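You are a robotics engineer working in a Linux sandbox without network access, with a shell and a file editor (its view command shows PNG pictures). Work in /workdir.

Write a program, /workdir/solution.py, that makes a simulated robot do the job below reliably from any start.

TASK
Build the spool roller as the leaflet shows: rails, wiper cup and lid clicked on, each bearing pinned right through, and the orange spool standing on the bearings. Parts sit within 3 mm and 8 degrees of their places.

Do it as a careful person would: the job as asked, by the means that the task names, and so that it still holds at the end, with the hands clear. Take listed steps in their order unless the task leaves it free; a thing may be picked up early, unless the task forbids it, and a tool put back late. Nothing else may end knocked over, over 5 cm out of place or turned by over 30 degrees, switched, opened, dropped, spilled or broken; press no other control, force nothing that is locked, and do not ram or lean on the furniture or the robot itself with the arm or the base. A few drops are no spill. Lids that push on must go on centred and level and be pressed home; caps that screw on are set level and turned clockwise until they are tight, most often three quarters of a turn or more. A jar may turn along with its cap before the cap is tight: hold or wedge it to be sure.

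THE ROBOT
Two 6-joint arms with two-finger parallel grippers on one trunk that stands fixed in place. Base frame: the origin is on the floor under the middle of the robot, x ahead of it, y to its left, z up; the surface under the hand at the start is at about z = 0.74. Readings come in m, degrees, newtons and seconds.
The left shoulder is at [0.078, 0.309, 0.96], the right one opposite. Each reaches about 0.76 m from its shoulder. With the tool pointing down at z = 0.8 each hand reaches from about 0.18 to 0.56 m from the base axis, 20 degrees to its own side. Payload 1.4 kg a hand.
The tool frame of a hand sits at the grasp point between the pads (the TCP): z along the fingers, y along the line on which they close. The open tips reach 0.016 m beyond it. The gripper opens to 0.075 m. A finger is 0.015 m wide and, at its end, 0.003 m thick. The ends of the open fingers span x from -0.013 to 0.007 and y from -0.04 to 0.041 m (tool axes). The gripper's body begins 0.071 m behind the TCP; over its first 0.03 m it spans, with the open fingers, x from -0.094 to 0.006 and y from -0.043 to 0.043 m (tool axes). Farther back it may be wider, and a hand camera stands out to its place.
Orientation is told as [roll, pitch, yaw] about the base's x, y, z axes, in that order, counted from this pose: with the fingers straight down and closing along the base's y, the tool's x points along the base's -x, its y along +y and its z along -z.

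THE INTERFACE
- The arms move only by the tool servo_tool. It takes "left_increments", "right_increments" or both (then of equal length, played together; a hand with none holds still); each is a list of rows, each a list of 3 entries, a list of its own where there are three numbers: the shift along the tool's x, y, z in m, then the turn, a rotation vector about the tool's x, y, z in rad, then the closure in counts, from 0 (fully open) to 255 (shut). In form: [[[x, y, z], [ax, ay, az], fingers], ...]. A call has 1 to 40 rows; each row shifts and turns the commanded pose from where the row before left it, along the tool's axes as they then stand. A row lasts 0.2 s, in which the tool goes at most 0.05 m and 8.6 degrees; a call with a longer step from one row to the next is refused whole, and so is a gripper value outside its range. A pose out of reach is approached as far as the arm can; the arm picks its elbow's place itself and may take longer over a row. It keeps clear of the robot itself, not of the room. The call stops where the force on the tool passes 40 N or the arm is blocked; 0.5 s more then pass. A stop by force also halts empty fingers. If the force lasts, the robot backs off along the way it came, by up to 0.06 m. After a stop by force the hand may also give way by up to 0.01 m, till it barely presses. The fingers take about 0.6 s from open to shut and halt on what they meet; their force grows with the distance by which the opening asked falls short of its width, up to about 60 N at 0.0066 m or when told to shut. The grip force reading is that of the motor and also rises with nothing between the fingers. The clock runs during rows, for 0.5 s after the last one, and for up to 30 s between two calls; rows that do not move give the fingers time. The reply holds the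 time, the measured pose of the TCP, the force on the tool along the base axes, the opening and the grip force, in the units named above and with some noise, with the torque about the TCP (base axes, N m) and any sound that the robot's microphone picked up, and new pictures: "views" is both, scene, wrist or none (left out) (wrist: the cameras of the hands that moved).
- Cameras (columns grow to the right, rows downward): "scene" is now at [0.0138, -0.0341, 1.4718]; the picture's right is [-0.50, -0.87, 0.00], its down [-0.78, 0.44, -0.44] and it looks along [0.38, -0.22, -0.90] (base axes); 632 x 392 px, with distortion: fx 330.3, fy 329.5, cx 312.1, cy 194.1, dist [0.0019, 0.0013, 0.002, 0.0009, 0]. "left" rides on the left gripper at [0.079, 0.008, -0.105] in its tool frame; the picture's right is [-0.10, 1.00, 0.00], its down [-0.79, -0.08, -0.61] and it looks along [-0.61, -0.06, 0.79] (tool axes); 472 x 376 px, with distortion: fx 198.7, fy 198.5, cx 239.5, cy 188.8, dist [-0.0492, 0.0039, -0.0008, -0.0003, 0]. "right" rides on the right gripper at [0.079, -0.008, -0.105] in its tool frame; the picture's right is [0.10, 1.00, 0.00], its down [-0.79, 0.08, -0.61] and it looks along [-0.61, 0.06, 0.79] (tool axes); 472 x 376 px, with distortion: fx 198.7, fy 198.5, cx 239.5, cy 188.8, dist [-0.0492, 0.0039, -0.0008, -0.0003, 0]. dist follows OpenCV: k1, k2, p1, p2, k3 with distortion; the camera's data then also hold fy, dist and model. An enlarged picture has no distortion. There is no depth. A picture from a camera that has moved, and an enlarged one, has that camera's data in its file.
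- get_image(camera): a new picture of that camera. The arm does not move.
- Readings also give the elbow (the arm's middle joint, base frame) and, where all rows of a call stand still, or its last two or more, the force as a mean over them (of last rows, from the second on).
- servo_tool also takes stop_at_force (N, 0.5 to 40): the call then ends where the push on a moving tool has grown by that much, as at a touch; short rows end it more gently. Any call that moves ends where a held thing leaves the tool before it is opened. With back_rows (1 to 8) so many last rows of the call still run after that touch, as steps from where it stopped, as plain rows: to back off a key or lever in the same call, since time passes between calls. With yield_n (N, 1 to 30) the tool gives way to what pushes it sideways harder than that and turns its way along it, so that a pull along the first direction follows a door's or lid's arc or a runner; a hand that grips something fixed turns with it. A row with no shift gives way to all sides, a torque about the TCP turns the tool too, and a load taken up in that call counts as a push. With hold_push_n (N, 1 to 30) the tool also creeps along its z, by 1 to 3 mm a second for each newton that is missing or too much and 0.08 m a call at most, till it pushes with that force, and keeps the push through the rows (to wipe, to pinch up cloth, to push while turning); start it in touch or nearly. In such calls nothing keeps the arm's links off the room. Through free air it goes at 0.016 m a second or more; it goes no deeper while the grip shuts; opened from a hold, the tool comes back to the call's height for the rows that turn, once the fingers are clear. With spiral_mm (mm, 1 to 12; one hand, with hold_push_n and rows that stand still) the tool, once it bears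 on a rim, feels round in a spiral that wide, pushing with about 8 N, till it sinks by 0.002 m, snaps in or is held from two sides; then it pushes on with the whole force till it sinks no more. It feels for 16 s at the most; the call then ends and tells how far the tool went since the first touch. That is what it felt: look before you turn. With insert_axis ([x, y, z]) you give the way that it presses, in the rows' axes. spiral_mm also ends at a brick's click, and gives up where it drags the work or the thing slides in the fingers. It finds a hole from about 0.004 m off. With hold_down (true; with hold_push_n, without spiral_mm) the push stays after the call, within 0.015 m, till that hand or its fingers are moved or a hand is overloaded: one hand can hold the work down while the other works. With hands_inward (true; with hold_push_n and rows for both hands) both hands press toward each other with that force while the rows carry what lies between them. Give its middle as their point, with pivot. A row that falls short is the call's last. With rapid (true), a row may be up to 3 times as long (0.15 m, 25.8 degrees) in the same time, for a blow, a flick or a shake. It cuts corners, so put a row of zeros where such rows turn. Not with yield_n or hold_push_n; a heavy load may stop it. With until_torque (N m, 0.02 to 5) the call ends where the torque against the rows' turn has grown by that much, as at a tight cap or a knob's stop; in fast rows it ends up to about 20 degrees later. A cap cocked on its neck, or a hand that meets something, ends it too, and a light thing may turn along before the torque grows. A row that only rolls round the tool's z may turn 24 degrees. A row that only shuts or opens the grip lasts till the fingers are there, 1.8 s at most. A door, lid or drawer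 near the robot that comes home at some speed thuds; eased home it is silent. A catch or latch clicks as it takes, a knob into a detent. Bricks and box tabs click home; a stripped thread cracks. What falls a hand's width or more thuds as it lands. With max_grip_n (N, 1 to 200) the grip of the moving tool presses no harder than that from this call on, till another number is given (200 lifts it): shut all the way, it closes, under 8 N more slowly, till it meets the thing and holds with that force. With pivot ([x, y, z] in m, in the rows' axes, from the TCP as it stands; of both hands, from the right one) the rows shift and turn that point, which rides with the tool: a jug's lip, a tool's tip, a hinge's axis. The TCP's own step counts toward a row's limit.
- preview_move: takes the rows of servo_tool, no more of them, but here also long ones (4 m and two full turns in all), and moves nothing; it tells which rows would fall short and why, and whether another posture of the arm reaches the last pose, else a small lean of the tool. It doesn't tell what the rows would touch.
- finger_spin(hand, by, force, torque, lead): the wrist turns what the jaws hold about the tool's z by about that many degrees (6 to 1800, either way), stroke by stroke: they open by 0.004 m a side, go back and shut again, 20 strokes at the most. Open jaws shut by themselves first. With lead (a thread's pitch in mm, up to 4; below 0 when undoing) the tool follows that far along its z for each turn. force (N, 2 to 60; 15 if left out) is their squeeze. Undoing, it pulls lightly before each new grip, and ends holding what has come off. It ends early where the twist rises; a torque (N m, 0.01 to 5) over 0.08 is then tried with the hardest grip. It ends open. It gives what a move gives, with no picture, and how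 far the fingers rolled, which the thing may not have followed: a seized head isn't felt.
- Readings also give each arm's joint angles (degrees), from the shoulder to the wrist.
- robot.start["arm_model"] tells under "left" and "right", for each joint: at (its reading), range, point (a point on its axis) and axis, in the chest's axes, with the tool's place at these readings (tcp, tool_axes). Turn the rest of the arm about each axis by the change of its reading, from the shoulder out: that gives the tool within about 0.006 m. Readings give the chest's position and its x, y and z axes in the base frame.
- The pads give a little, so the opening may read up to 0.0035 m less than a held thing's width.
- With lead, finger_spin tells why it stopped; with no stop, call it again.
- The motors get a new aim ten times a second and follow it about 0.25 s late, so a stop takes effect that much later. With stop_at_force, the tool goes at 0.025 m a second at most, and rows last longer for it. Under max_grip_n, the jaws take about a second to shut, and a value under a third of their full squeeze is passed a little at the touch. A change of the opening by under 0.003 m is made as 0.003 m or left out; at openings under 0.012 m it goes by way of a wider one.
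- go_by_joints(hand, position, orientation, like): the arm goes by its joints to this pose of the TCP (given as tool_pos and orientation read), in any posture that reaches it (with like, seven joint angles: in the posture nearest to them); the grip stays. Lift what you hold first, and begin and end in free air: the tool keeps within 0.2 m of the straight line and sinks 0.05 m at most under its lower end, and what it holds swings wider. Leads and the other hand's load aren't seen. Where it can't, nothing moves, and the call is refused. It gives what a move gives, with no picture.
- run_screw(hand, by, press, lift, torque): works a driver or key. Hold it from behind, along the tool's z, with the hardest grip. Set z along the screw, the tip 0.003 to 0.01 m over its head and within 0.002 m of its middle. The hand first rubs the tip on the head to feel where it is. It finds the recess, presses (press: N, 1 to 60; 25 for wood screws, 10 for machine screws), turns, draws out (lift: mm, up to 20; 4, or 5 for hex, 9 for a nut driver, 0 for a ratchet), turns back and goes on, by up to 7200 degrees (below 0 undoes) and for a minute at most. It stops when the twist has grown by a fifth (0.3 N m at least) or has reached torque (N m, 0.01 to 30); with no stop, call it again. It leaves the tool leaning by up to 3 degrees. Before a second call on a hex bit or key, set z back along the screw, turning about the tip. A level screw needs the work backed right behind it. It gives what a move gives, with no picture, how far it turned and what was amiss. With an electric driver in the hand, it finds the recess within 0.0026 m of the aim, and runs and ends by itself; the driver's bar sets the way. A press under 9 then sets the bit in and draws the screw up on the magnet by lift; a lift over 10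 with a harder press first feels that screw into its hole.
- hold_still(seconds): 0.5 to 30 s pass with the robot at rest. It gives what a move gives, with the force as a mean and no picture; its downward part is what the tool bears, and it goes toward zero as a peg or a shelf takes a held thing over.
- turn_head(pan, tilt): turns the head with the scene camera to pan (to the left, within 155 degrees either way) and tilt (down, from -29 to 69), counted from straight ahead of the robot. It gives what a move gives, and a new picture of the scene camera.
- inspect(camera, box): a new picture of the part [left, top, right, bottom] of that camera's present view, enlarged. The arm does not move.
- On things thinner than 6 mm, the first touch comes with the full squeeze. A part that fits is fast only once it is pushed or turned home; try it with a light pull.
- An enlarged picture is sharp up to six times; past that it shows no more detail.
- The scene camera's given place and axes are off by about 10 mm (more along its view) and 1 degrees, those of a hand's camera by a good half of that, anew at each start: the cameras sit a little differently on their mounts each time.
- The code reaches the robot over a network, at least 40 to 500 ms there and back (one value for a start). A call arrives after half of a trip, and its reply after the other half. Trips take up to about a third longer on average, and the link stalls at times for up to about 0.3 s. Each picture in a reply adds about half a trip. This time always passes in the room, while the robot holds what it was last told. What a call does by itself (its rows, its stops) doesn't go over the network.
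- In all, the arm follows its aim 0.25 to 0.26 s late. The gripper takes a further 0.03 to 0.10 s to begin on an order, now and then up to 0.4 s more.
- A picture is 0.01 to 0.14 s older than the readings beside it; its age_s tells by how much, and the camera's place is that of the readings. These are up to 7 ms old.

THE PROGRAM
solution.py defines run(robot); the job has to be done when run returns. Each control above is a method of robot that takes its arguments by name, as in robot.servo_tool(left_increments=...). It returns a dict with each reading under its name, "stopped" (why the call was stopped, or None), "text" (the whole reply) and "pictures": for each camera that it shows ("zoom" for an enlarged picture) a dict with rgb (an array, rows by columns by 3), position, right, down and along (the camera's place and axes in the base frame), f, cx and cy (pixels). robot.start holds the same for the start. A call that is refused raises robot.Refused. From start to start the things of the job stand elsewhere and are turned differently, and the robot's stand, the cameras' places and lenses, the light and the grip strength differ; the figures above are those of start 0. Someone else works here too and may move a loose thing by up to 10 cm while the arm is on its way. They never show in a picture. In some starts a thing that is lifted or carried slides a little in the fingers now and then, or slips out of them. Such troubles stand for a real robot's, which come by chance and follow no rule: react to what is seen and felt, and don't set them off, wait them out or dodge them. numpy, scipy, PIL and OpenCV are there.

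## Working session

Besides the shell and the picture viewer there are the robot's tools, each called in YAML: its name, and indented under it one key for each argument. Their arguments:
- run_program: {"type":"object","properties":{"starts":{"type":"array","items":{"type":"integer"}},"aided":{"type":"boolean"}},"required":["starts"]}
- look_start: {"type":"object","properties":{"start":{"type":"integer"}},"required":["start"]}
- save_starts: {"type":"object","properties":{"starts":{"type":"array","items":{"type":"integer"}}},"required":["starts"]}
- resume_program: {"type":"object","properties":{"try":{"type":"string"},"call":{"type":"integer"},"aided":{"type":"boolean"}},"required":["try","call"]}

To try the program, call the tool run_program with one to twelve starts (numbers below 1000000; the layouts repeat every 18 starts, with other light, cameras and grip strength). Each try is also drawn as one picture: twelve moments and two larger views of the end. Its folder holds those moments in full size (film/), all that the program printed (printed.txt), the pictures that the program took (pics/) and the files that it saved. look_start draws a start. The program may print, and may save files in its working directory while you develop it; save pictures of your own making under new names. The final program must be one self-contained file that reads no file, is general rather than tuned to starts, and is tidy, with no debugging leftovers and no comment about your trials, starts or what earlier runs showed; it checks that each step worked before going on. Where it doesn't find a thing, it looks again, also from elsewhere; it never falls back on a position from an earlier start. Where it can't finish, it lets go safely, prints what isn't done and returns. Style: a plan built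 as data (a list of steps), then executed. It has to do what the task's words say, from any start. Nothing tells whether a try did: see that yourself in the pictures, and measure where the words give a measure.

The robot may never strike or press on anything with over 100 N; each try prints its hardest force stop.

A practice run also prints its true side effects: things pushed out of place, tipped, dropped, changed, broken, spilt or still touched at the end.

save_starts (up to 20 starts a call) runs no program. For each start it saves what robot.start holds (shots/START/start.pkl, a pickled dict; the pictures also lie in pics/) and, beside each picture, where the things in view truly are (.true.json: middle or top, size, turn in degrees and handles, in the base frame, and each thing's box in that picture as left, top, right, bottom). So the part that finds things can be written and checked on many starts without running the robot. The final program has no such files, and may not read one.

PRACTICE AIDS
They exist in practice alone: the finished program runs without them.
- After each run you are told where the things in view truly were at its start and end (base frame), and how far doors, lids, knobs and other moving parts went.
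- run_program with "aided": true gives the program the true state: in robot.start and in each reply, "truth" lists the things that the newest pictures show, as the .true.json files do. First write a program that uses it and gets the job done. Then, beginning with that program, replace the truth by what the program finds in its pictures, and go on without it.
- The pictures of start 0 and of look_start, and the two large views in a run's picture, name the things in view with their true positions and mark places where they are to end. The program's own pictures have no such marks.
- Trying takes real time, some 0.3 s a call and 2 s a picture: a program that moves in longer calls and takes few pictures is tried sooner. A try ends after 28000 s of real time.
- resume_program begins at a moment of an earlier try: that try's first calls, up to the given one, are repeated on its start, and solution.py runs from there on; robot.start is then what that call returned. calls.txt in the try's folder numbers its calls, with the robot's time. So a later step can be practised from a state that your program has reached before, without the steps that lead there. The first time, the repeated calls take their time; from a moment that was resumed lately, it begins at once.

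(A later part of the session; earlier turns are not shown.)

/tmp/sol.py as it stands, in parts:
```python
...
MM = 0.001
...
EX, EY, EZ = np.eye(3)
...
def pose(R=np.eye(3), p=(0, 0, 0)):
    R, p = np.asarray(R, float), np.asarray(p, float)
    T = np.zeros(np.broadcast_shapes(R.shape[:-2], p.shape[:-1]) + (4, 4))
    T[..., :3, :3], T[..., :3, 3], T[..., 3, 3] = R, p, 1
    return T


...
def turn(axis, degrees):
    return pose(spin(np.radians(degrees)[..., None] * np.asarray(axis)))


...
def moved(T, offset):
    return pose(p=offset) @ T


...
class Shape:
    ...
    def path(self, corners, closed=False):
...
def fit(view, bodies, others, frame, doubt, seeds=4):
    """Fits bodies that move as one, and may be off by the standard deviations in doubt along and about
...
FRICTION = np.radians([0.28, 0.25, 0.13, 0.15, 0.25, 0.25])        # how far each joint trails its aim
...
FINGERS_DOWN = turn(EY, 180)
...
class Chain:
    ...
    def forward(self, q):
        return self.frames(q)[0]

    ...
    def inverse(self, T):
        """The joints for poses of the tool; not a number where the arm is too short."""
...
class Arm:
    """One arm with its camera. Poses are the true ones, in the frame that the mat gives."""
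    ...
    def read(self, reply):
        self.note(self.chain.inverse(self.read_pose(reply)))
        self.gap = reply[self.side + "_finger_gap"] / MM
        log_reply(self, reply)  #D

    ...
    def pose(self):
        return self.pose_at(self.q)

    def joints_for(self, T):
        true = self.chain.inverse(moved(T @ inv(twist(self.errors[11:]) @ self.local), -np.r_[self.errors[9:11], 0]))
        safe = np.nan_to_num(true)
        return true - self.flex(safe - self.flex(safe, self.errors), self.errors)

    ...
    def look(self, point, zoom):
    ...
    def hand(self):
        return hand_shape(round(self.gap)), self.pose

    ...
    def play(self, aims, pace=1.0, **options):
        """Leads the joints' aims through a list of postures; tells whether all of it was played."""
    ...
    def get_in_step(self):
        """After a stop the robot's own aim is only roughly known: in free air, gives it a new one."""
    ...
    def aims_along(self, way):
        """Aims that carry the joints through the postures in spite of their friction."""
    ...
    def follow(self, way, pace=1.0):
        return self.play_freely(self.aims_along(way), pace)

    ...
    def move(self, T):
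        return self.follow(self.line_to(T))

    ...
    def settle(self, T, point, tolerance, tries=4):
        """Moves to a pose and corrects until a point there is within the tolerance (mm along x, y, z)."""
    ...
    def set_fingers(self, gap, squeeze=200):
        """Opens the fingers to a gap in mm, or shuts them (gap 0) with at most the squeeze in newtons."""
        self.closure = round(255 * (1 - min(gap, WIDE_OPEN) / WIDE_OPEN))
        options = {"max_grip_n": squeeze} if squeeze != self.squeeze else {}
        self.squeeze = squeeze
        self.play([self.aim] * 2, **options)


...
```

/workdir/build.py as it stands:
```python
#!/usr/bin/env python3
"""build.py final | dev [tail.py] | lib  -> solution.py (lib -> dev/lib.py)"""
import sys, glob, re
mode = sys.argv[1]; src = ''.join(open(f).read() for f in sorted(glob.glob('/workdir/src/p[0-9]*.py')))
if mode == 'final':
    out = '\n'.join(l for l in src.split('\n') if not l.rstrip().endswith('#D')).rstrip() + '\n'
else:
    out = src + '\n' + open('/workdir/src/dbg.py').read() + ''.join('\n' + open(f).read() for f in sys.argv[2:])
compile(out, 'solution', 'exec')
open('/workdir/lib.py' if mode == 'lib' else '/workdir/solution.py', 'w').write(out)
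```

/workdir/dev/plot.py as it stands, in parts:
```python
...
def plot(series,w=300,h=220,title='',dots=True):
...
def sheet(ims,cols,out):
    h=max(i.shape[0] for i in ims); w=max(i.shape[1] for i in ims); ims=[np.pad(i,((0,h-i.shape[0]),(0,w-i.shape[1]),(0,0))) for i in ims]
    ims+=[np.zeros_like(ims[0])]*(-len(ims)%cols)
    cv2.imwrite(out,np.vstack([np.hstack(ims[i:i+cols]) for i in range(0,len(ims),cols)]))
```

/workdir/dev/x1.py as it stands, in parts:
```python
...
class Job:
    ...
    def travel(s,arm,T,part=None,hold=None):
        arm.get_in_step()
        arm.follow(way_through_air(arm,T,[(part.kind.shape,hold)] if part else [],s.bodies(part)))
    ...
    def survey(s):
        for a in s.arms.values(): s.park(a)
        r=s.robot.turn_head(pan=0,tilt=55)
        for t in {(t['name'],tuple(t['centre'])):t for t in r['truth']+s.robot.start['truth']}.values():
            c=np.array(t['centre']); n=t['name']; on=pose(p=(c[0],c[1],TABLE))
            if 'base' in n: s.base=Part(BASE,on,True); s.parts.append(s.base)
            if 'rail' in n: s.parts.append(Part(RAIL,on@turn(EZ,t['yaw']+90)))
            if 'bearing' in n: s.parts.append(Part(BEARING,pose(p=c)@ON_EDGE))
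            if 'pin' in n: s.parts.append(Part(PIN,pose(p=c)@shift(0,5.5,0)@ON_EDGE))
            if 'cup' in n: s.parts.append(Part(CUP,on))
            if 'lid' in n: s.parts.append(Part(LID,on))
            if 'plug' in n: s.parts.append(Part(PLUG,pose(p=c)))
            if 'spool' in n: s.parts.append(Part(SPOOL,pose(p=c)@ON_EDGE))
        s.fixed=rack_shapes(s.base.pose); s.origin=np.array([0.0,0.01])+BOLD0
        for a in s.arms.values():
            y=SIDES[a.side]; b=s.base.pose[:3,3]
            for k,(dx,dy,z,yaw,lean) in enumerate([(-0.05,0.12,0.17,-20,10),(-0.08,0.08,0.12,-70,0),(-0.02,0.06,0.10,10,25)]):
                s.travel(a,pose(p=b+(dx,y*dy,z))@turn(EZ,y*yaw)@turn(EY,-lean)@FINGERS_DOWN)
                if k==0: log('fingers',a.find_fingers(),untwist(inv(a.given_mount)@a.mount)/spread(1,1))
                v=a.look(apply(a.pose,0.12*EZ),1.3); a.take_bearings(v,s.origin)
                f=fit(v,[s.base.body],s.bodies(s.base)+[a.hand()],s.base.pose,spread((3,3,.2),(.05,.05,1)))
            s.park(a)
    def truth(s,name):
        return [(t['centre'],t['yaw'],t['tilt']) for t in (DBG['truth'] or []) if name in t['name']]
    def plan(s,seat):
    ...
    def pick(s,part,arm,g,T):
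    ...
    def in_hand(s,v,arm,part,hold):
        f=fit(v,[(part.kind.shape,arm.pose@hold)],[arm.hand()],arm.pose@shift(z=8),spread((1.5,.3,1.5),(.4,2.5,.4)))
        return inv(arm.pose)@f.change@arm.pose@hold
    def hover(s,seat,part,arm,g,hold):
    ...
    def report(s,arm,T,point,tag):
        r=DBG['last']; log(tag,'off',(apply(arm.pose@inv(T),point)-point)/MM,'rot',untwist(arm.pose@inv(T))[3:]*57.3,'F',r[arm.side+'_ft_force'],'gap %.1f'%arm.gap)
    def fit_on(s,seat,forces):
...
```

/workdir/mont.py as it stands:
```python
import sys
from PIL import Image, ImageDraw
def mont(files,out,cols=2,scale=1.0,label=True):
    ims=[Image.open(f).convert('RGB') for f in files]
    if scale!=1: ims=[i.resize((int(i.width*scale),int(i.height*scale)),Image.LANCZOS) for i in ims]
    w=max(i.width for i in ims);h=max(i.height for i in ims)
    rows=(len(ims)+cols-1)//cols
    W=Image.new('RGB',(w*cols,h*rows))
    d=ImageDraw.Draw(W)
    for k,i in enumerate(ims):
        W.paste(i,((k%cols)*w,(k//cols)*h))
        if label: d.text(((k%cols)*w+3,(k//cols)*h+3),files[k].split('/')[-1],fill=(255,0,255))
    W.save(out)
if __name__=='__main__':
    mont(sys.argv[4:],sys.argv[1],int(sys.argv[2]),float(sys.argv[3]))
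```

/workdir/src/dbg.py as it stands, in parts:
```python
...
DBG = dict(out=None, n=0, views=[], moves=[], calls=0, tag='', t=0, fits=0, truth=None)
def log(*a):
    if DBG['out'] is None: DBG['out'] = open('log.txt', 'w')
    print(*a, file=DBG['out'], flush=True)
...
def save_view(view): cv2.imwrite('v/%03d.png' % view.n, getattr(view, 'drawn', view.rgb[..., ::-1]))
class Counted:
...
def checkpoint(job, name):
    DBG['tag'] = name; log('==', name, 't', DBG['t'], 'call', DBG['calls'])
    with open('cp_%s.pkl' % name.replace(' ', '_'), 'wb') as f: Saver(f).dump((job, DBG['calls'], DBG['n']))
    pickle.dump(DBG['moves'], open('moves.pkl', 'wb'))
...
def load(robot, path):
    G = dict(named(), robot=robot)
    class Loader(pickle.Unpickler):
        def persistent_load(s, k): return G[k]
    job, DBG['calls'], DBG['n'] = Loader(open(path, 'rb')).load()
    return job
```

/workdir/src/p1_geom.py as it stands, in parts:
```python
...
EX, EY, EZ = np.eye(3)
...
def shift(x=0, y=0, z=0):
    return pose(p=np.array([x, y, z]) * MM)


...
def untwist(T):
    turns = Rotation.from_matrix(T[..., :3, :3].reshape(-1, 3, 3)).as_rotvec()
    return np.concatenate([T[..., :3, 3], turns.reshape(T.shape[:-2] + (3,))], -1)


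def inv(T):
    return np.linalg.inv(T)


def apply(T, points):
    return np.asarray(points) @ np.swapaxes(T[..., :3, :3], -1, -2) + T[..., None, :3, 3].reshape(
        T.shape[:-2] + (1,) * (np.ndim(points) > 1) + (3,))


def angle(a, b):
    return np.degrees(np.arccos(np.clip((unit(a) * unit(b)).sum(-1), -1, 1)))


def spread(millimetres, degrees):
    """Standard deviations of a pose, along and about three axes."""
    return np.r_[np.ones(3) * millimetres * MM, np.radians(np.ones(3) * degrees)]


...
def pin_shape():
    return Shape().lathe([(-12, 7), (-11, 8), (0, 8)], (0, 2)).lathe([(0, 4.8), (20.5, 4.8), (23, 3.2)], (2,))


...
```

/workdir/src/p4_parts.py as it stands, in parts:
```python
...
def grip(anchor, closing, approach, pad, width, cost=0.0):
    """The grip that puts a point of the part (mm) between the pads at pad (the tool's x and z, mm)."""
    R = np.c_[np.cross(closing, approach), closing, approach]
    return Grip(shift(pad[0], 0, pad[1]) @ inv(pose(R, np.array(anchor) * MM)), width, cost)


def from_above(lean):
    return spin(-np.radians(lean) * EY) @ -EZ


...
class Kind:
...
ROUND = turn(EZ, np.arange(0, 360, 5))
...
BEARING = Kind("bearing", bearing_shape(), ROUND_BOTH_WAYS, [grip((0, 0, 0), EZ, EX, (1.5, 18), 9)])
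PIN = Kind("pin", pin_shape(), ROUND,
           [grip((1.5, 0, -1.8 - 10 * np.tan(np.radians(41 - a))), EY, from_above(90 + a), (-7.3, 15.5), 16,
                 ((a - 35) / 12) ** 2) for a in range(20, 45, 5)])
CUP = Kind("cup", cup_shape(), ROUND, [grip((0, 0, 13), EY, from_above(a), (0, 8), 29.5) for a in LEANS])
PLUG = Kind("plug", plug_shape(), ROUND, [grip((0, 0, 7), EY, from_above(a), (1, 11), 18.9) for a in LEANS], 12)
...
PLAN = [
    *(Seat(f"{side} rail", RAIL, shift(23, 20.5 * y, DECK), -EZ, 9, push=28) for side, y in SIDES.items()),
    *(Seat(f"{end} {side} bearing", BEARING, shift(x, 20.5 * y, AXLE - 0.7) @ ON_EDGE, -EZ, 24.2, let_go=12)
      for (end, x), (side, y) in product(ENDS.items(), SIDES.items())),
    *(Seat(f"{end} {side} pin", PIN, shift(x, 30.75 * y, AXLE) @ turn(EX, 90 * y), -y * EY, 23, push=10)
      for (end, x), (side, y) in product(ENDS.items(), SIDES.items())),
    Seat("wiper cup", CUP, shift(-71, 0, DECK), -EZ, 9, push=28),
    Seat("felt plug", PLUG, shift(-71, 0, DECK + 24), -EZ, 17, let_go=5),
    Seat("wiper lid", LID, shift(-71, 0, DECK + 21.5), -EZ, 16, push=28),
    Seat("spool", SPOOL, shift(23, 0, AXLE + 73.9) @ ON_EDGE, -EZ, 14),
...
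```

View /workdir/runs/018_start14/film.png

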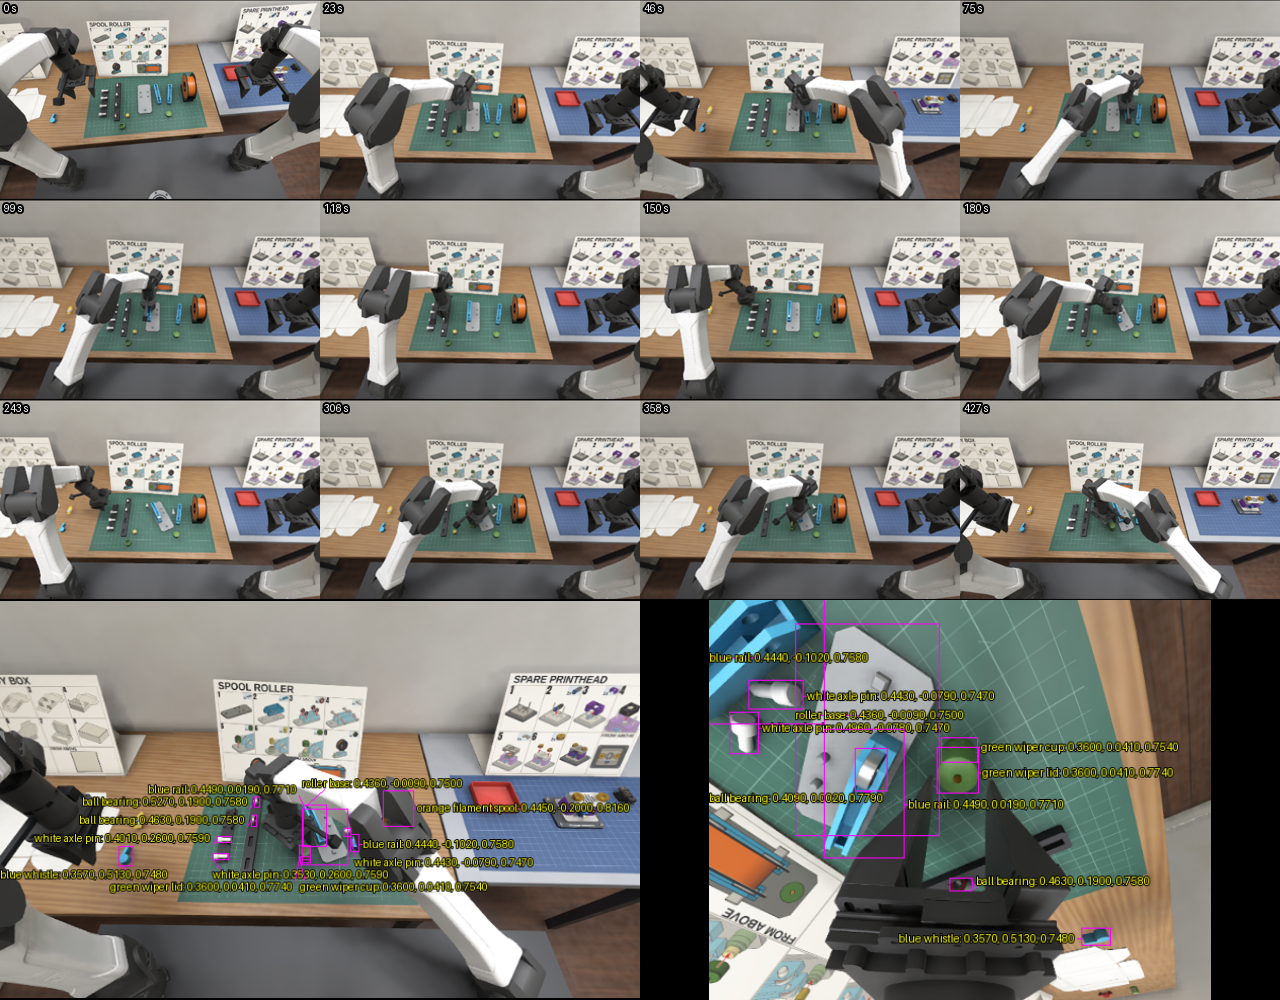

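```bash
cd /workdir; python3 mont.py /tmp/m.png 2 1.6 runs/018_start14/v/017.png runs/018_start14/v/018.png runs/018_start14/v/019.png runs/018_start14/v/027.png; grep -v "bold\|  mat \|learn\|way rise" runs/018_start14/log.txt | cut -c1-130 | awk '/== far left pin/,/== wiper cup/' | head -40
```

```text
== far left pin t 233.4 call 170
plan left 3.3523892775639337 tilts 25.000000000000004 25.46354583240636 cpu 0.5719799995422363
  view 25 left far left pin t 242.9 call 174
   fit match 0.89 n 86 surprise 0.2 [ 0.25  1.42 -0.01 -0.02  0.   -0.06]
part at [449.26 266.92 758.99] [([0.353, 0.26, 0.759], 0.0, 90), ([0.401, 0.26, 0.759], 180.0, 90), ([0.449, 0.26, 0.759], 180.0, 
   settle [-0.05 -1.41  1.49]
   settle [-1.26 -1.41 -1.15]
   settle [2.07 3.91 1.05]
   settle [-0.6   0.97 -0.76]
   settle [-0.4   0.26 -1.05]
gap 14.6 moved [-0.  -0.1  0.   0.   0.   0. ]
gap 14.6
   settle [1.11 0.37 1.14]
  view 26 left far left pin t 257.0 call 186
   fit match 0.63 n 87 surprise 0.3 [ 0.04  0.14  0.42 -0.03  0.33 -0.05]
   fit match 0.32 n 437 surprise 13.3 [-1.67 -2.99  1.72 -0.05  0.1   0.19]
  off [ 1.44 33.52 -0.46] [ 0.43 -0.21 -0.07]
   settle [-1.13 -0.73 -1.27]
   settle [ 1.06 -1.5   0.94]
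   settle [ 0.88 -1.26  0.15]
   settle [ 0.92 -1.21  0.16]
  view 27 left far left pin t 261.8 call 192
   fit match 0.66 n 88 surprise 0.1 [ 0.09  0.05 -0.09 -0.03 -0.04 -0.05]
   fit match 0.36 n 437 surprise 0.9 [-0.89 -0.62  0.03 -0.02 -0.03 -0.11]
  off [-1.18 26.85 -1.19] [ 0.1   0.26 -0.07]
   settle [-1.21  1.35 -1.23]
   settle [-0.01  0.22 -1.68]
   settle [-0.32  0.25 -1.7 ]
   settle [-0.21  0.32 -1.49]
in 21 off [-0.2  19.16  1.8 ] rot [-0.37  0.11 -0.29] F [1.6, -0.3, -2.3] gap 14.6
in 17 off [ 1.96 14.9   4.8 ] rot [-0.59 -0.33 -0.27] F [-3.1, 0.9, 0.2] gap 14.6
in 13 off [ 2.28 11.76  4.91] rot [-0.7  -0.32 -0.17] F [-4.1, 2.5, 0.3] gap 14.6
in 9 off [4.11 8.06 6.17] rot [-0.63 -0.86  0.1 ] F [2.8, -0.1, 1.0] gap 14.6
in 5 off [4.33 4.96 5.53] rot [-0.45 -0.96  0.15] F [-1.9, 1.8, -0.6] gap 14.6
in 1 off [3.72 0.39 5.68] rot [-0.56 -1.13  0.04] F [-1.1, 1.5, 0.7] gap 14.6
F 2 off [ 5.23 -2.57  5.84] rot [-0.75 -0.85 -0.1 ] F [-2.7, 2.7, 1.5] gap 14.6
F 4 off [ 5.37 -4.21  5.62] rot [-0.97 -1.11 -0.07] F [-0.1, 4.0, 1.4] gap 14.6
F 6 off [  8.39 -12.56   8.24] rot [-2.81 -2.05 -0.73] F [3.1, 3.0, 1.4] gap 14.6
F 9 off [  6.99 -37.28  17.58] rot [-7.03 -2.89 -3.17] F [2.2, 2.2, 3.4] gap 14.6
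F 12 off [ -1.06 -66.39  26.46] rot [-12.06  -2.9   -6.7 ] F [-3.6, 2.0, 0.2] gap 14.6
```

View /tmp/m.png

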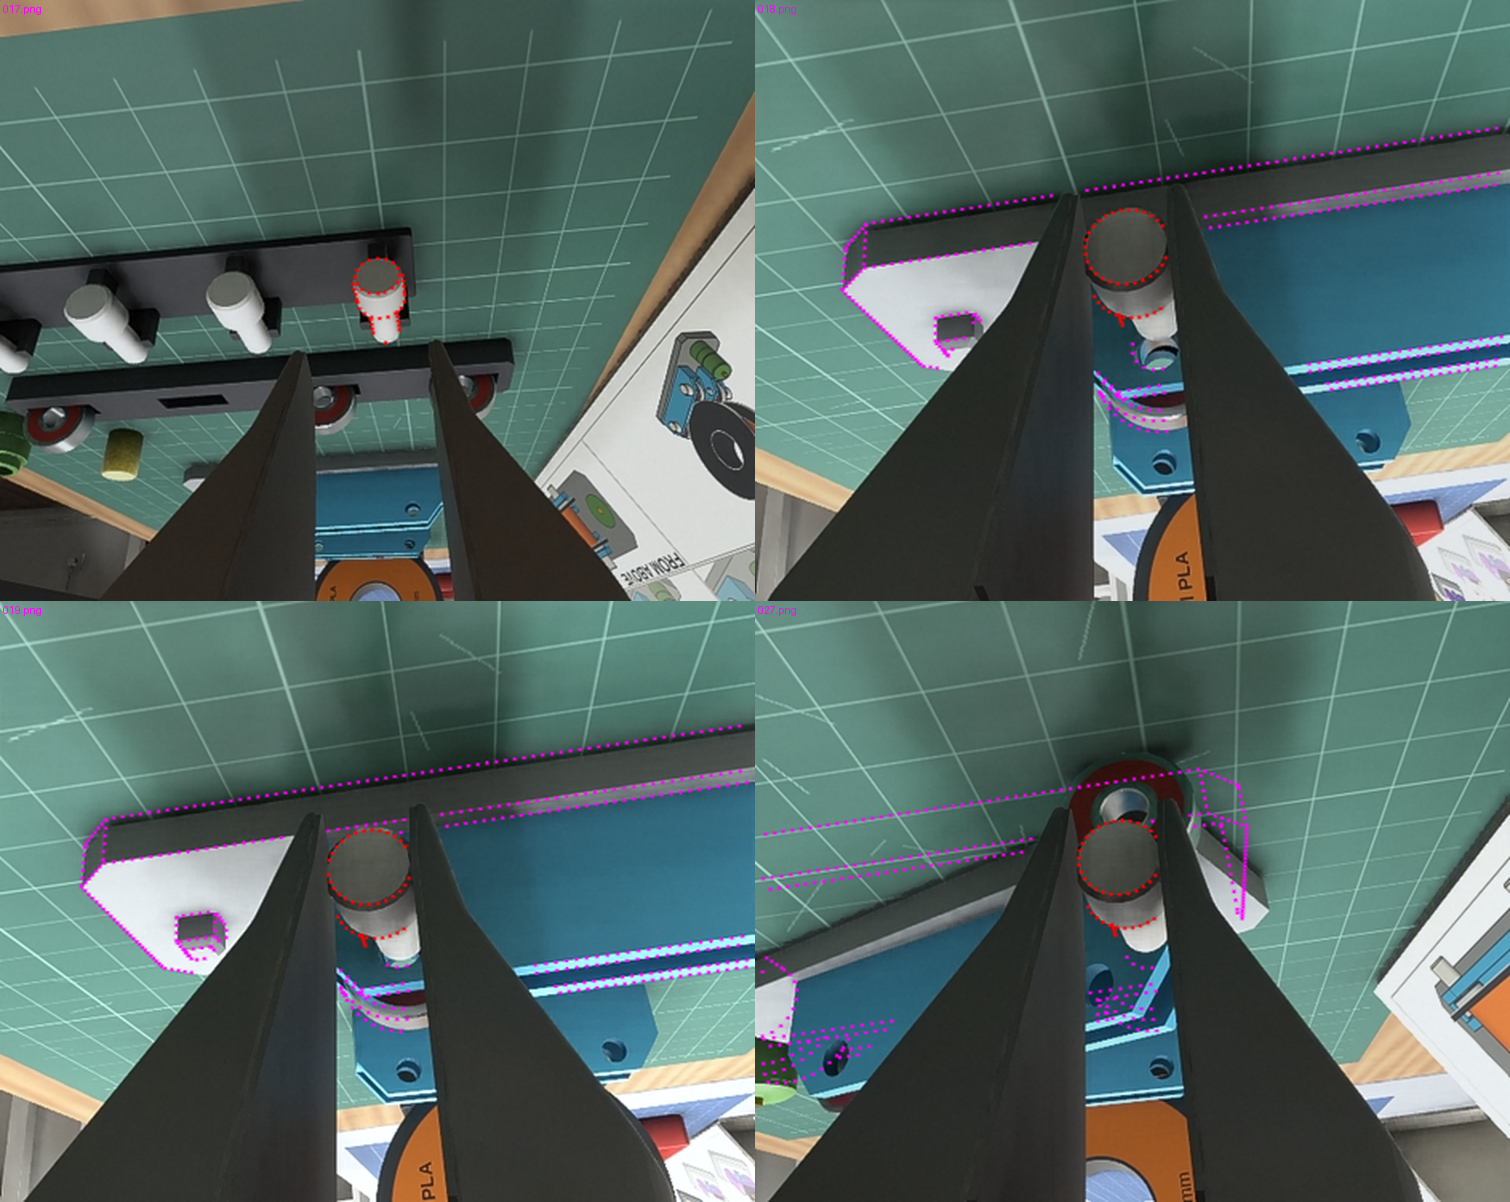

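```bash
cd /workdir
cat dev/plot.py; python3 - <<'E'
import pickle,numpy as np
np.set_printoptions(precision=2,suppress=True,linewidth=200)
m=pickle.load(open('/workdir/runs/018_start14/moves.pkl','rb'))
last=None
for side,aim,q,F,gap,tag in m:
    if side=='left' and tag=='far left pin':
        if last is not None: print('daim',np.degrees(aim-last[0]),' dq',np.degrees(q-last[1]),' lag',np.degrees(aim-q))
        last=(aim,q)
E
```

```text
import numpy as np, cv2
def plot(series,w=300,h=220,title='',dots=True):
    im=np.full((h,w,3),255,np.uint8); allp=np.vstack([np.c_[x,y] for x,y in series]); lo,hi=allp.min(0),allp.max(0); hi=np.maximum(hi,lo+1e-9)
    cols=[(200,0,0),(0,0,220),(0,150,0),(0,140,255),(160,0,160),(90,90,90)]
    f=lambda P:np.c_[35+(P[:,0]-lo[0])/(hi[0]-lo[0])*(w-45),h-20-(P[:,1]-lo[1])/(hi[1]-lo[1])*(h-40)].round().astype(np.int32)
    if lo[1]<0<hi[1]: cv2.polylines(im,[f(np.array([[lo[0],0],[hi[0],0]]))],False,(200,200,200))
    for k,(x,y) in enumerate(series):
        P=f(np.c_[x,y]); cv2.polylines(im,[P],False,cols[k%6],1,cv2.LINE_AA)
        if dots:
            for p in P: cv2.circle(im,tuple(p),1,cols[k%6],-1)
    for t,p in (('%.3g'%hi[1],(0,24)),('%.3g'%lo[1],(0,h-20)),('%.3g'%lo[0],(35,h-5)),('%.3g'%hi[0],(w-40,h-5)),(title,(50,12))): cv2.putText(im,t,p,0,0.38,(0,0,0))
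    return im
def sheet(ims,cols,out):
    h=max(i.shape[0] for i in ims); w=max(i.shape[1] for i in ims); ims=[np.pad(i,((0,h-i.shape[0]),(0,w-i.shape[1]),(0,0))) for i in ims]
    ims+=[np.zeros_like(ims[0])]*(-len(ims)%cols)
    cv2.imwrite(out,np.vstack([np.hstack(ims[i:i+cols]) for i in range(0,len(ims),cols)]))
daim [ 32.9  -24.39  48.81 -14.25  29.05 122.93]  dq [ 32.55 -25.23  49.98 -15.    28.94 122.97]  lag [ 0.19 -0.41 -0.3   0.43  0.21 -0.02]
daim [-2.63  4.05  3.63 -8.42  0.04 -3.17]  dq [-2.3   3.13  3.68 -8.32  0.06 -3.05]  lag [-0.14  0.51 -0.35  0.32  0.18 -0.15]
daim [ 0.33  0.16 -0.   -0.09 -0.01  0.16]  dq [ 0.    0.42 -0.02  0.02 -0.02  0.12]  lag [ 0.18  0.25 -0.33  0.22  0.19 -0.11]
daim [ 0.23  0.09 -0.38  0.36 -0.01  0.15]  dq [ 0.08  0.04 -0.08 -0.01  0.   -0.1 ]  lag [ 0.33  0.3  -0.62  0.58  0.18  0.15]
daim [-0.87  1.33  0.88 -2.72 -0.   -0.79]  dq [-0.18  1.33  0.48 -2.58  0.04 -0.55]  lag [-0.36  0.3  -0.22  0.44  0.14 -0.09]
daim [-0.39 -0.22  0.61 -0.58  0.02 -0.43]  dq [-0.41 -0.    0.52 -0.27 -0.   -0.27]  lag [-0.34  0.08 -0.12  0.13  0.16 -0.26]
daim [-0.1  -0.01 -0.13  0.09  0.   -0.11]  dq [-0.1  -0.02  0.12 -0.26  0.01 -0.16]  lag [-0.34  0.09 -0.37  0.48  0.15 -0.21]
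daim [-0.03 -0.05 -0.11  0.15  0.   -0.03]  dq [-0.07  0.08 -0.17  0.27 -0.01  0.01]  lag [-0.29 -0.04 -0.32  0.36  0.16 -0.26]
daim [0. 0. 0. 0. 0. 0.]  dq [ 0.   -0.02  0.03 -0.01 -0.    0.  ]  lag [-0.29 -0.02 -0.35  0.38  0.16 -0.26]
daim [ 0.   -3.17 -1.24  3.97  0.02  0.  ]  dq [ 0.   -2.95 -0.64  3.39  0.01 -0.04]  lag [-0.29 -0.25 -0.96  0.95  0.17 -0.21]
daim [-21.63   7.6  -14.12  -7.65  -3.64 -23.14]  dq [-21.5    6.79 -14.02  -7.28  -3.37 -23.05]  lag [-0.42  0.56 -1.06  0.59 -0.1  -0.3 ]
daim [-0.24  1.56 -0.03 -1.46  0.17 -0.17]  dq [-0.24  1.5  -0.26 -1.34 -0.05 -0.25]  lag [-0.43  0.62 -0.83  0.47  0.12 -0.22]
daim [-0.83 -0.3   0.14 -0.22  0.5  -1.  ]  dq [-0.96  0.07 -0.03 -0.07  0.34 -1.09]  lag [-0.29  0.25 -0.66  0.32  0.28 -0.13]
daim [ 0.28  0.03 -0.29  0.3   0.02  0.1 ]  dq [ 0.   -0.04 -0.4   0.08 -0.01  0.03]  lag [-0.01  0.32 -0.55  0.53  0.31 -0.06]
daim [ 0.2  -0.14  0.43 -0.25  0.02  0.1 ]  dq [ 0.    0.14 -0.1   0.12 -0.05  0.09]  lag [ 0.19  0.04 -0.02  0.17  0.38 -0.06]
daim [ 0.1  -0.16  0.32 -0.13  0.02  0.08]  dq [ 0.01 -0.04  0.08 -0.08 -0.01  0.11]  lag [ 0.29 -0.08  0.23  0.12  0.41 -0.08]
daim [ 0.07 -0.16  0.33 -0.14  0.02  0.08]  dq [ 0.07  0.04  0.34 -0.05  0.01  0.11]  lag [ 0.29 -0.28  0.22  0.03  0.41 -0.11]
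daim [-0.26  0.13 -0.46  0.3  -0.02 -0.08]  dq [ 0.03 -0.07  0.23 -0.28  0.28 -0.07]  lag [-0.   -0.08 -0.47  0.61  0.12 -0.12]
daim [-0.06 -0.11 -0.09  0.2  -0.   -0.02]  dq [ 0.    0.   -0.02  0.09  0.02 -0.02]  lag [-0.07 -0.2  -0.55  0.72  0.09 -0.11]
daim [-0.03 -0.07 -0.18  0.24 -0.   -0.01]  dq [ 0.   -0.06  0.06 -0.07 -0.04 -0.17]  lag [-0.1  -0.21 -0.78  1.03  0.12  0.05]
daim [-0.04 -0.06 -0.15  0.2  -0.   -0.02]  dq [ 0.    0.   -0.05  0.16  0.05  0.09]  lag [-0.14 -0.27 -0.88  1.07  0.07 -0.07]
daim [-0.83  0.02 -0.49 -0.47 -0.11 -0.66]  dq [-0.7  -0.02 -0.71  0.24  0.02 -0.43]  lag [-0.27 -0.24 -0.67  0.36 -0.05 -0.3 ]
daim [-0.48  0.35 -0.48 -0.03 -0.17 -0.5 ]  dq [-0.38 -0.   -0.62 -0.03 -0.05 -0.44]  lag [-0.36  0.11 -0.53  0.36 -0.17 -0.36]
daim [-0.47  0.36 -0.45 -0.   -0.14 -0.49]  dq [-0.32  0.21 -0.39 -0.04 -0.01 -0.47]  lag [-0.51  0.26 -0.59  0.4  -0.3  -0.39]
daim [-0.47  0.3  -0.46  0.02 -0.14 -0.49]  dq [-0.47  0.02 -0.26 -0.5  -0.45 -0.69]  lag [-0.52  0.54 -0.78  0.92  0.01 -0.18]
daim [-0.47  0.31 -0.47  0.05 -0.1  -0.48]  dq [-0.43  0.28 -0.38 -0.09 -0.33 -0.44]  lag [-0.55  0.56 -0.87  1.06  0.24 -0.23]
daim [-0.46  0.3  -0.49  0.08 -0.12 -0.48]  dq [-0.53  0.05 -0.07 -0.36 -0.08 -0.44]  lag [-0.48  0.81 -1.29  1.49  0.2  -0.26]
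daim [-0.59  0.01 -0.25 -0.83  1.37 -0.09]  dq [-0.14  0.7  -1.34  0.79  0.27 -0.09]  lag [-0.93  0.12 -0.2  -0.12  1.3  -0.26]
daim [-0.63 -0.09  0.08 -1.18  1.91  0.04]  dq [-0.15 -0.09  0.33 -0.64  0.04 -0.21]  lag [-1.42  0.12 -0.45 -0.67  3.17 -0.02]
daim [-0.62 -0.11 -0.21 -1.18  1.85  0.07]  dq [-0.24 -0.08  0.14 -1.67  1.38  0.03]  lag [-1.8   0.1  -0.8  -0.17  3.64  0.02]
daim [-0.74 -0.13 -0.25 -1.8   2.73  0.04]  dq [-1.3  -0.31 -0.31 -1.93  3.64 -0.  ]  lag [-1.24  0.29 -0.74 -0.04  2.73  0.06]
daim [-0.61 -0.09 -0.11 -1.9   2.79  0.05]  dq [-1.64 -0.13 -0.11 -1.9   4.83  0.28]  lag [-0.21  0.33 -0.74 -0.04  0.69 -0.17]
daim [-0.96 -0.08 -0.13 -1.92  2.79  0.17]  dq [-0.67 -0.12 -0.27 -1.91  3.22  0.21]  lag [-0.51  0.36 -0.59 -0.06  0.26 -0.2 ]
daim [-1.58 -0.22 -0.4  -2.98  4.66  0.03]  dq [-1.6   0.11 -0.03 -3.46  4.75  0.12]  lag [-0.49  0.03 -0.96  0.43  0.17 -0.29]
daim [ 0.22 -0.08  0.81 -0.49  0.09  0.33]  dq [ 0.   -0.08  0.2  -0.35 -0.01  0.08]  lag [-0.27  0.02 -0.35  0.29  0.27 -0.04]
daim [0. 0. 0. 0. 0. 0.]  dq [ 0.   -0.    0.49 -0.71  0.01 -0.23]  lag [-0.27  0.03 -0.84  1.    0.26  0.19]
daim [ 2.9  -4.13  2.6   3.14  1.09  2.76]  dq [ 2.47 -3.29  1.19  4.31  1.37  3.29]  lag [ 0.16 -0.81  0.56 -0.17 -0.03 -0.34]
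```

```bash
cd /workdir; cat > dev/r.py <<'E'
def run(robot):
    robot=Counted(robot); a=Arm(robot,'left')
    T=pose(p=(0.42,0.1,0.86))@turn(EZ,-90)@turn(EY,-10)@FINGERS_DOWN
    a.get_in_step(); a.follow([a.joints_for(T)]); A=a.aim.copy()
    def tag(t): DBG['tag']=t
    def back(): a.play([A+np.radians(1.5)]); a.play([A])
    tag('zero')
    for k in range(10): a.play([A])
    tag('zero10')
    for k in range(6): a.play([A]*10)
    tag('outback')
    for k in range(12): a.play([A+np.radians(1.5),A+np.radians(1.5),A])
    tag('dither')
    for k in range(12): a.play([A+s*FRICTION*m for s,m in zip([1,-1]*9,(3,2.5,2,1.7,1.4,1.1,.8)) for _ in (0,1)]+[A])
    tag('dither1')
    for k in range(12): a.play([A+s*FRICTION*m for s,m in zip([1,-1]*9,(6,5,4,3.5,3,2.5,2,1.5,1)) ]+[A])
    tag('steps'); P=a.chain.forward(A)
    for z in list(np.arange(0,10,.5))+list(np.arange(10,-5,-.5)): a.play([a.chain.inverse(moved(P,z*MM*EZ))])
    tag('stepy')
    for z in list(np.arange(0,10,.5))+list(np.arange(10,-5,-.5)): a.play([a.chain.inverse(moved(P,z*MM*EY))])
    pickle.dump((a.chain.forward(np.array([m[1] for m in DBG['moves']])),a.chain.forward(np.array([m[2] for m in DBG['moves']])),DBG['moves']),open('moves.pkl','wb'))
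E
python3 build.py dev dev/r.py
```

```text
(no output)
```

run_program:
  starts: [14]
  aided: true

```text
start 14: the program ran to its end; ended at 200 s after 154 calls; force stops 0; side effects: none; picture: runs/019_start14/film.png
truly, at the start (base frame, m): ball bearing middle [0.335, 0.19, 0.758], turned 0.0 degrees; white axle pin middle [0.353, 0.26, 0.759], turned 0.0 degrees; ball bearing middle [0.399, 0.19, 0.758], turned 0.0 degrees; white axle pin middle [0.401, 0.26, 0.759], turned 180.0 degrees; ball bearing middle [0.463, 0.19, 0.758], turned 0.0 degrees; white axle pin middle [0.449, 0.26, 0.759], turned 180.0 degrees; ball bearing middle [0.527, 0.19, 0.758], turned 0.0 degrees; white axle pin middle [0.497, 0.26, 0.759], turned 0.0 degrees; yellow felt plug middle [0.333, 0.131, 0.753], turned 61.0 degrees; orange filament spool middle [0.445, -0.2, 0.816], turned -85.0 degrees; blue rail middle [0.45, -0.033, 0.758], turned -84.0 degrees; blue rail middle [0.444, -0.102, 0.758], turned -99.0 degrees; green wiper cup middle [0.279, 0.158, 0.754], turned 68.0 degrees; green wiper lid middle [0.325, -0.082, 0.752], turned -90.0 degrees; blue whistle middle [0.357, 0.513, 0.748], turned -10.0 degrees; roller base middle [0.432, 0.04, 0.75], turned -90.0 degrees
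truly, at the end (base frame, m): ball bearing middle [0.335, 0.19, 0.758], turned 0.0 degrees; white axle pin middle [0.353, 0.26, 0.759], turned 0.0 degrees; ball bearing middle [0.399, 0.19, 0.758], turned 0.0 degrees; white axle pin middle [0.401, 0.26, 0.759], turned 180.0 degrees; ball bearing middle [0.463, 0.19, 0.758], turned 0.0 degrees; white axle pin middle [0.449, 0.26, 0.759], turned 180.0 degrees; ball bearing middle [0.527, 0.19, 0.758], turned 0.0 degrees; white axle pin middle [0.497, 0.26, 0.759], turned 0.0 degrees; yellow felt plug middle [0.333, 0.131, 0.753], turned 61.0 degrees; orange filament spool middle [0.445, -0.2, 0.816], turned -85.0 degrees; blue rail middle [0.45, -0.033, 0.758], turned -84.0 degrees; blue rail middle [0.444, -0.102, 0.758], turned -99.0 degrees; green wiper cup middle [0.279, 0.158, 0.754], turned 68.0 degrees; green wiper lid middle [0.325, -0.082, 0.752], turned -90.0 degrees; roller base middle [0.432, 0.04, 0.75], turned -90.0 degrees; leaflet middle [0.693, 0.094, 0.873], turned -95.0 degrees
```

```bash
cd /workdir; python3 - <<'E'
import pickle,numpy as np,sys
sys.path.insert(0,'dev'); from plot import *
A,P,m=pickle.load(open('/workdir/runs/019_start14/moves.pkl','rb'))
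tags=np.array([x[5] for x in m]); ims=[]
ref=A[tags=='zero'][0,:3,3]
for t in ['zero','zero10','outback','dither','dither1','steps','stepy']:
    k=tags==t; n=np.arange(k.sum())
    d=(P[k,:3,3]-ref)*1000
    ser=[(n,d[:,i]) for i in range(3)]
    if t.startswith('step'): ser.append((n,(A[k,:3,3]-ref)[:,2 if t=='steps' else 1]*1000))
    ims.append(plot(ser,380,200,t+' xyz'))
    lag=np.degrees(np.array([x[1]-x[2] for x in m])[k])
    ims.append(plot([(n,lag[:,i]) for i in range(6)],380,200,t+' lag'))
sheet(ims,4,'/tmp/m.png')
E
```

```text
(no output)
```

View /tmp/m.png

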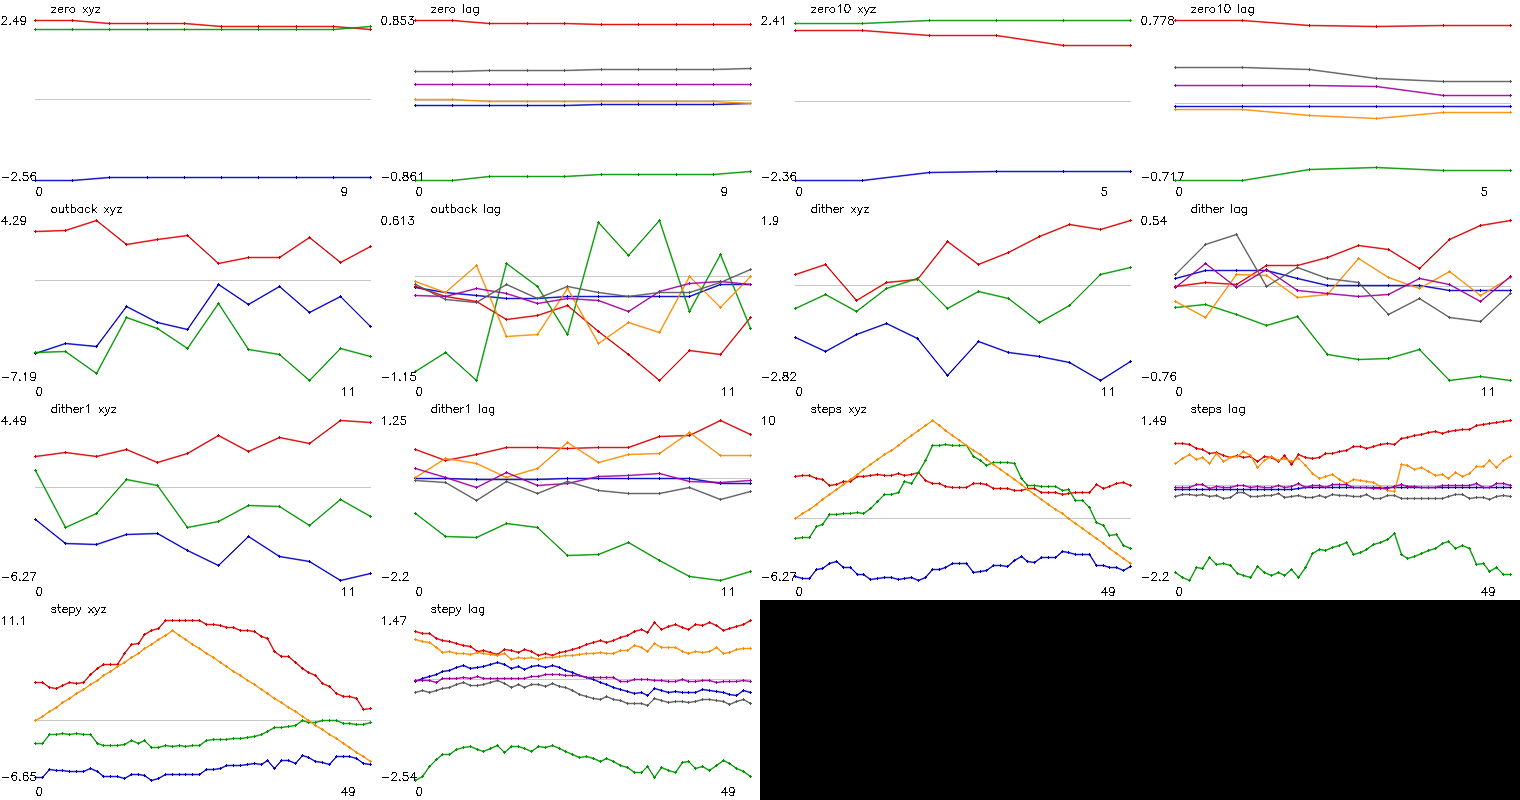

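```bash
cd /workdir; python3 - <<'E'
s=open('src/p4_parts.py').read()
old=s[s.index('PIN = Kind'):s.index('CUP = Kind')]
new='''PIN = Kind("pin", pin_shape(), ROUND,
           [grip((0, 0, -6), EY, from_above(90 + a), (-0.5, 10.5), 16, abs(a - 10) / 20) for a in (0, 5, 10)])
'''
s=s.replace(old,new).replace("-y * EY, 23, push=10)","-y * EY, 23, let_go=12)").replace("DECK + 24)","DECK + 25)").replace("DECK + 21.5)","DECK + 22)")
open('src/p4_parts.py','w').write(s)
s=open('src/p1_geom.py').read()
s=s.replace("(23, 3.2)], (2,))","(23, 3.2)], (1, 2))")
open('src/p1_geom.py','w').write(s)
s=open('dev/x1.py').read()
s=s.replace("spread((1.5,.3,1.5),(.4,2.5,.4))","spread((1.5,.3,1.5),(.4,2.5,1.5 if part.kind is PIN else .4))").replace("shift(0,5.5,0)","shift(0,6.9,0)")
open('dev/x1.py','w').write(s)
E
cat > dev/r.py <<'E'
def thread(s,arm,T,d,point,start,stop,limit=8,step=2.0):
    lag=0; out=lambda: -(apply(arm.pose@inv(T),point)-point)@d/MM
    for k in range(24):
        a=out()
        if a<stop+0.5: return True
        if lag>limit: return False
        arm.follow([arm.joints_for(moved(T,-d*(a-step)*MM))])
        lag=max(0,lag+step-(a-out())); s.report(arm,T,point,'  lag %.1f'%lag)
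    return False
def pinch(s,arm,seat,out):
    B=s.base.pose; d=B[:3,:3]@seat.way_in; S=B@seat.pose; shoulder=S[:3,3]; y=np.sign(seat.pose[1,3])
    def at(o,gap):
        c=shoulder-d*((12+o)-20.5)/2*MM+3.0*MM*EZ
        return pose(p=c)@turn(EX,-6*y)@turn(EY,-10)@FINGERS_DOWN@shift(z=-15.5)
    g=32.5+out+10; arm.set_fingers(g)
    s.travel(arm,moved(at(out,g),25*MM*EZ)); arm.settle(moved(at(out,g),12*MM*EZ),shoulder,1.5,2)
    v=arm.look(shoulder,2.0); built=[p.body for p in s.parts if p.fitted]
    f=fit(v,built,[arm.hand()],pose(p=shoulder),spread((1.5,1.5,.8),(.2,.2,.4))); arm.local=arm.local@inv(arm.pose)@inv(f.change)@arm.pose
    arm.settle(at(out,g),shoulder,(2,2,1),3); s.report(arm,at(0,0),shoulder,'down')
    save_view(arm.look(shoulder,2.0))
    for o in list(np.arange(out,0,-4))+[0]:
        arm.closure=round(255*(1-(32.5+o-1)/75)); arm.squeeze=12
        arm.play(arm.aims_along([arm.joints_for(at(o,0))])*2,max_grip_n=12); s.report(arm,at(0,0),shoulder,'pinch %.0f'%o)
    arm.set_fingers(0,12); s.report(arm,at(0,0),shoulder,'shut'); save_view(arm.look(shoulder,2.0))
    arm.set_fingers(42); arm.move(moved(arm.pose,30*MM*EZ)); save_view(arm.look(shoulder,2.0))
def pin(s,seat,offsets):
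    checkpoint(s,seat.name)
    c,part,arm,g,T1,T2=s.plan(seat); log('plan',arm.side,c,'tilts',angle(T1[:3,2],-EZ),angle(T2[:3,2],-EZ))
    hold=s.pick(part,arm,g,T1)
    T,S,hold,d,point=s.hover(seat,part,arm,g,hold); log('hold',untwist(inv(g.hold)@hold)/spread(1,1))
    for k,(dx,dz) in enumerate(offsets):
        log('-- offset',dx,dz); U=moved(T,np.array([dx,0,dz])*MM)
        ok=thread(s,arm,U,d,point,26,12); log('-->',ok); save_view(arm.look(point,2.5))
        if k==len(offsets)-1: break
        arm.bias=arm.bias if ok else arm.bias*0.3
        arm.move(moved(U,-d*31*MM)); arm.settle(moved(U,-d*29*MM),point,1.5,2)
        v=arm.look(point-d*20*MM,2.5); hold=s.in_hand(v,arm,part,hold)
        f=fit(v,[p.body for p in s.parts if p.fitted],[arm.hand(),(part.kind.shape,arm.pose@hold)],pose(p=point),spread((1.5,1.5,.8),(.2,.2,.8)))
        arm.local=arm.local@inv(arm.pose)@inv(f.change)@arm.pose; T=s.base.pose@S@inv(hold)
    out=-(apply(arm.pose@inv(T),point)-point)@d/MM
    arm.set_fingers(24); arm.move(arm.pose@shift(z=-30)); log('released at',out); save_view(arm.look(point,2.0)); log(s.truth('pin'),s.truth('base'))
    if out<19: pinch(s,arm,seat,out)
    part.pose=s.base.pose@S; part.fitted=True; log(s.truth('pin'),s.truth('base'),s.truth('rail'))
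def run(robot):
    robot=Counted(robot); job=Job(robot); job.survey()
    for seat in [PLAN[k] for k in (0,4,2)]: job.fit_on(seat,[2,4,6,9,12,15,20] if seat.push else [1.5])
    pin(job,PLAN[8],[(0,0),(0,0),(1,0),(-1,0),(0,0)])
    pin(job,PLAN[6],[(0,0),(0,1),(0,-1),(0,0)])
    checkpoint(job,'end')
E
python3 build.py dev dev/x1.py dev/r.py
```

```text
(no output)
```

run_program:
  starts: [14]
  aided: true

```text
start 14: the program ran to its end; ended at 364 s after 323 calls; force stops 0; side effects: none; picture: runs/020_start14/film.png
truly, at the start (base frame, m): ball bearing middle [0.335, 0.19, 0.758], turned 0.0 degrees; white axle pin middle [0.353, 0.26, 0.759], turned 0.0 degrees; ball bearing middle [0.399, 0.19, 0.758], turned 0.0 degrees; white axle pin middle [0.401, 0.26, 0.759], turned 180.0 degrees; ball bearing middle [0.463, 0.19, 0.758], turned 0.0 degrees; white axle pin middle [0.449, 0.26, 0.759], turned 180.0 degrees; ball bearing middle [0.527, 0.19, 0.758], turned 0.0 degrees; white axle pin middle [0.497, 0.26, 0.759], turned 0.0 degrees; yellow felt plug middle [0.333, 0.131, 0.753], turned 61.0 degrees; orange filament spool middle [0.445, -0.2, 0.816], turned -85.0 degrees; blue rail middle [0.45, -0.033, 0.758], turned -84.0 degrees; blue rail middle [0.444, -0.102, 0.758], turned -99.0 degrees; green wiper cup middle [0.279, 0.158, 0.754], turned 68.0 degrees; green wiper lid middle [0.325, -0.082, 0.752], turned -90.0 degrees; blue whistle middle [0.357, 0.513, 0.748], turned -10.0 degrees; roller base middle [0.432, 0.04, 0.75], turned -90.0 degrees
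truly, at the end (base frame, m): ball bearing middle [0.497, 0.061, 0.778], turned 0.0 degrees; white axle pin middle [0.423, 0.09, 0.753], turned 17.0 degrees; ball bearing middle [0.413, 0.06, 0.778], turned 0.0 degrees; white axle pin middle [0.497, 0.066, 0.779], turned -179.0 degrees; ball bearing middle [0.463, 0.19, 0.758], turned 0.0 degrees; white axle pin middle [0.449, 0.26, 0.759], turned 180.0 degrees; ball bearing middle [0.527, 0.19, 0.758], turned 0.0 degrees; white axle pin middle [0.497, 0.26, 0.759], turned 0.0 degrees; yellow felt plug middle [0.333, 0.131, 0.753], turned 61.0 degrees; orange filament spool middle [0.445, -0.2, 0.816], turned -85.0 degrees; blue rail middle [0.455, 0.061, 0.77], turned -90.0 degrees; blue rail middle [0.444, -0.102, 0.758], turned -99.0 degrees; green wiper cup middle [0.279, 0.158, 0.754], turned 68.0 degrees; green wiper lid middle [0.325, -0.082, 0.752], turned -90.0 degrees; roller base middle [0.432, 0.04, 0.75], turned -90.0 degrees; leaflet middle [0.693, 0.094, 0.873], turned -95.0 degrees
```

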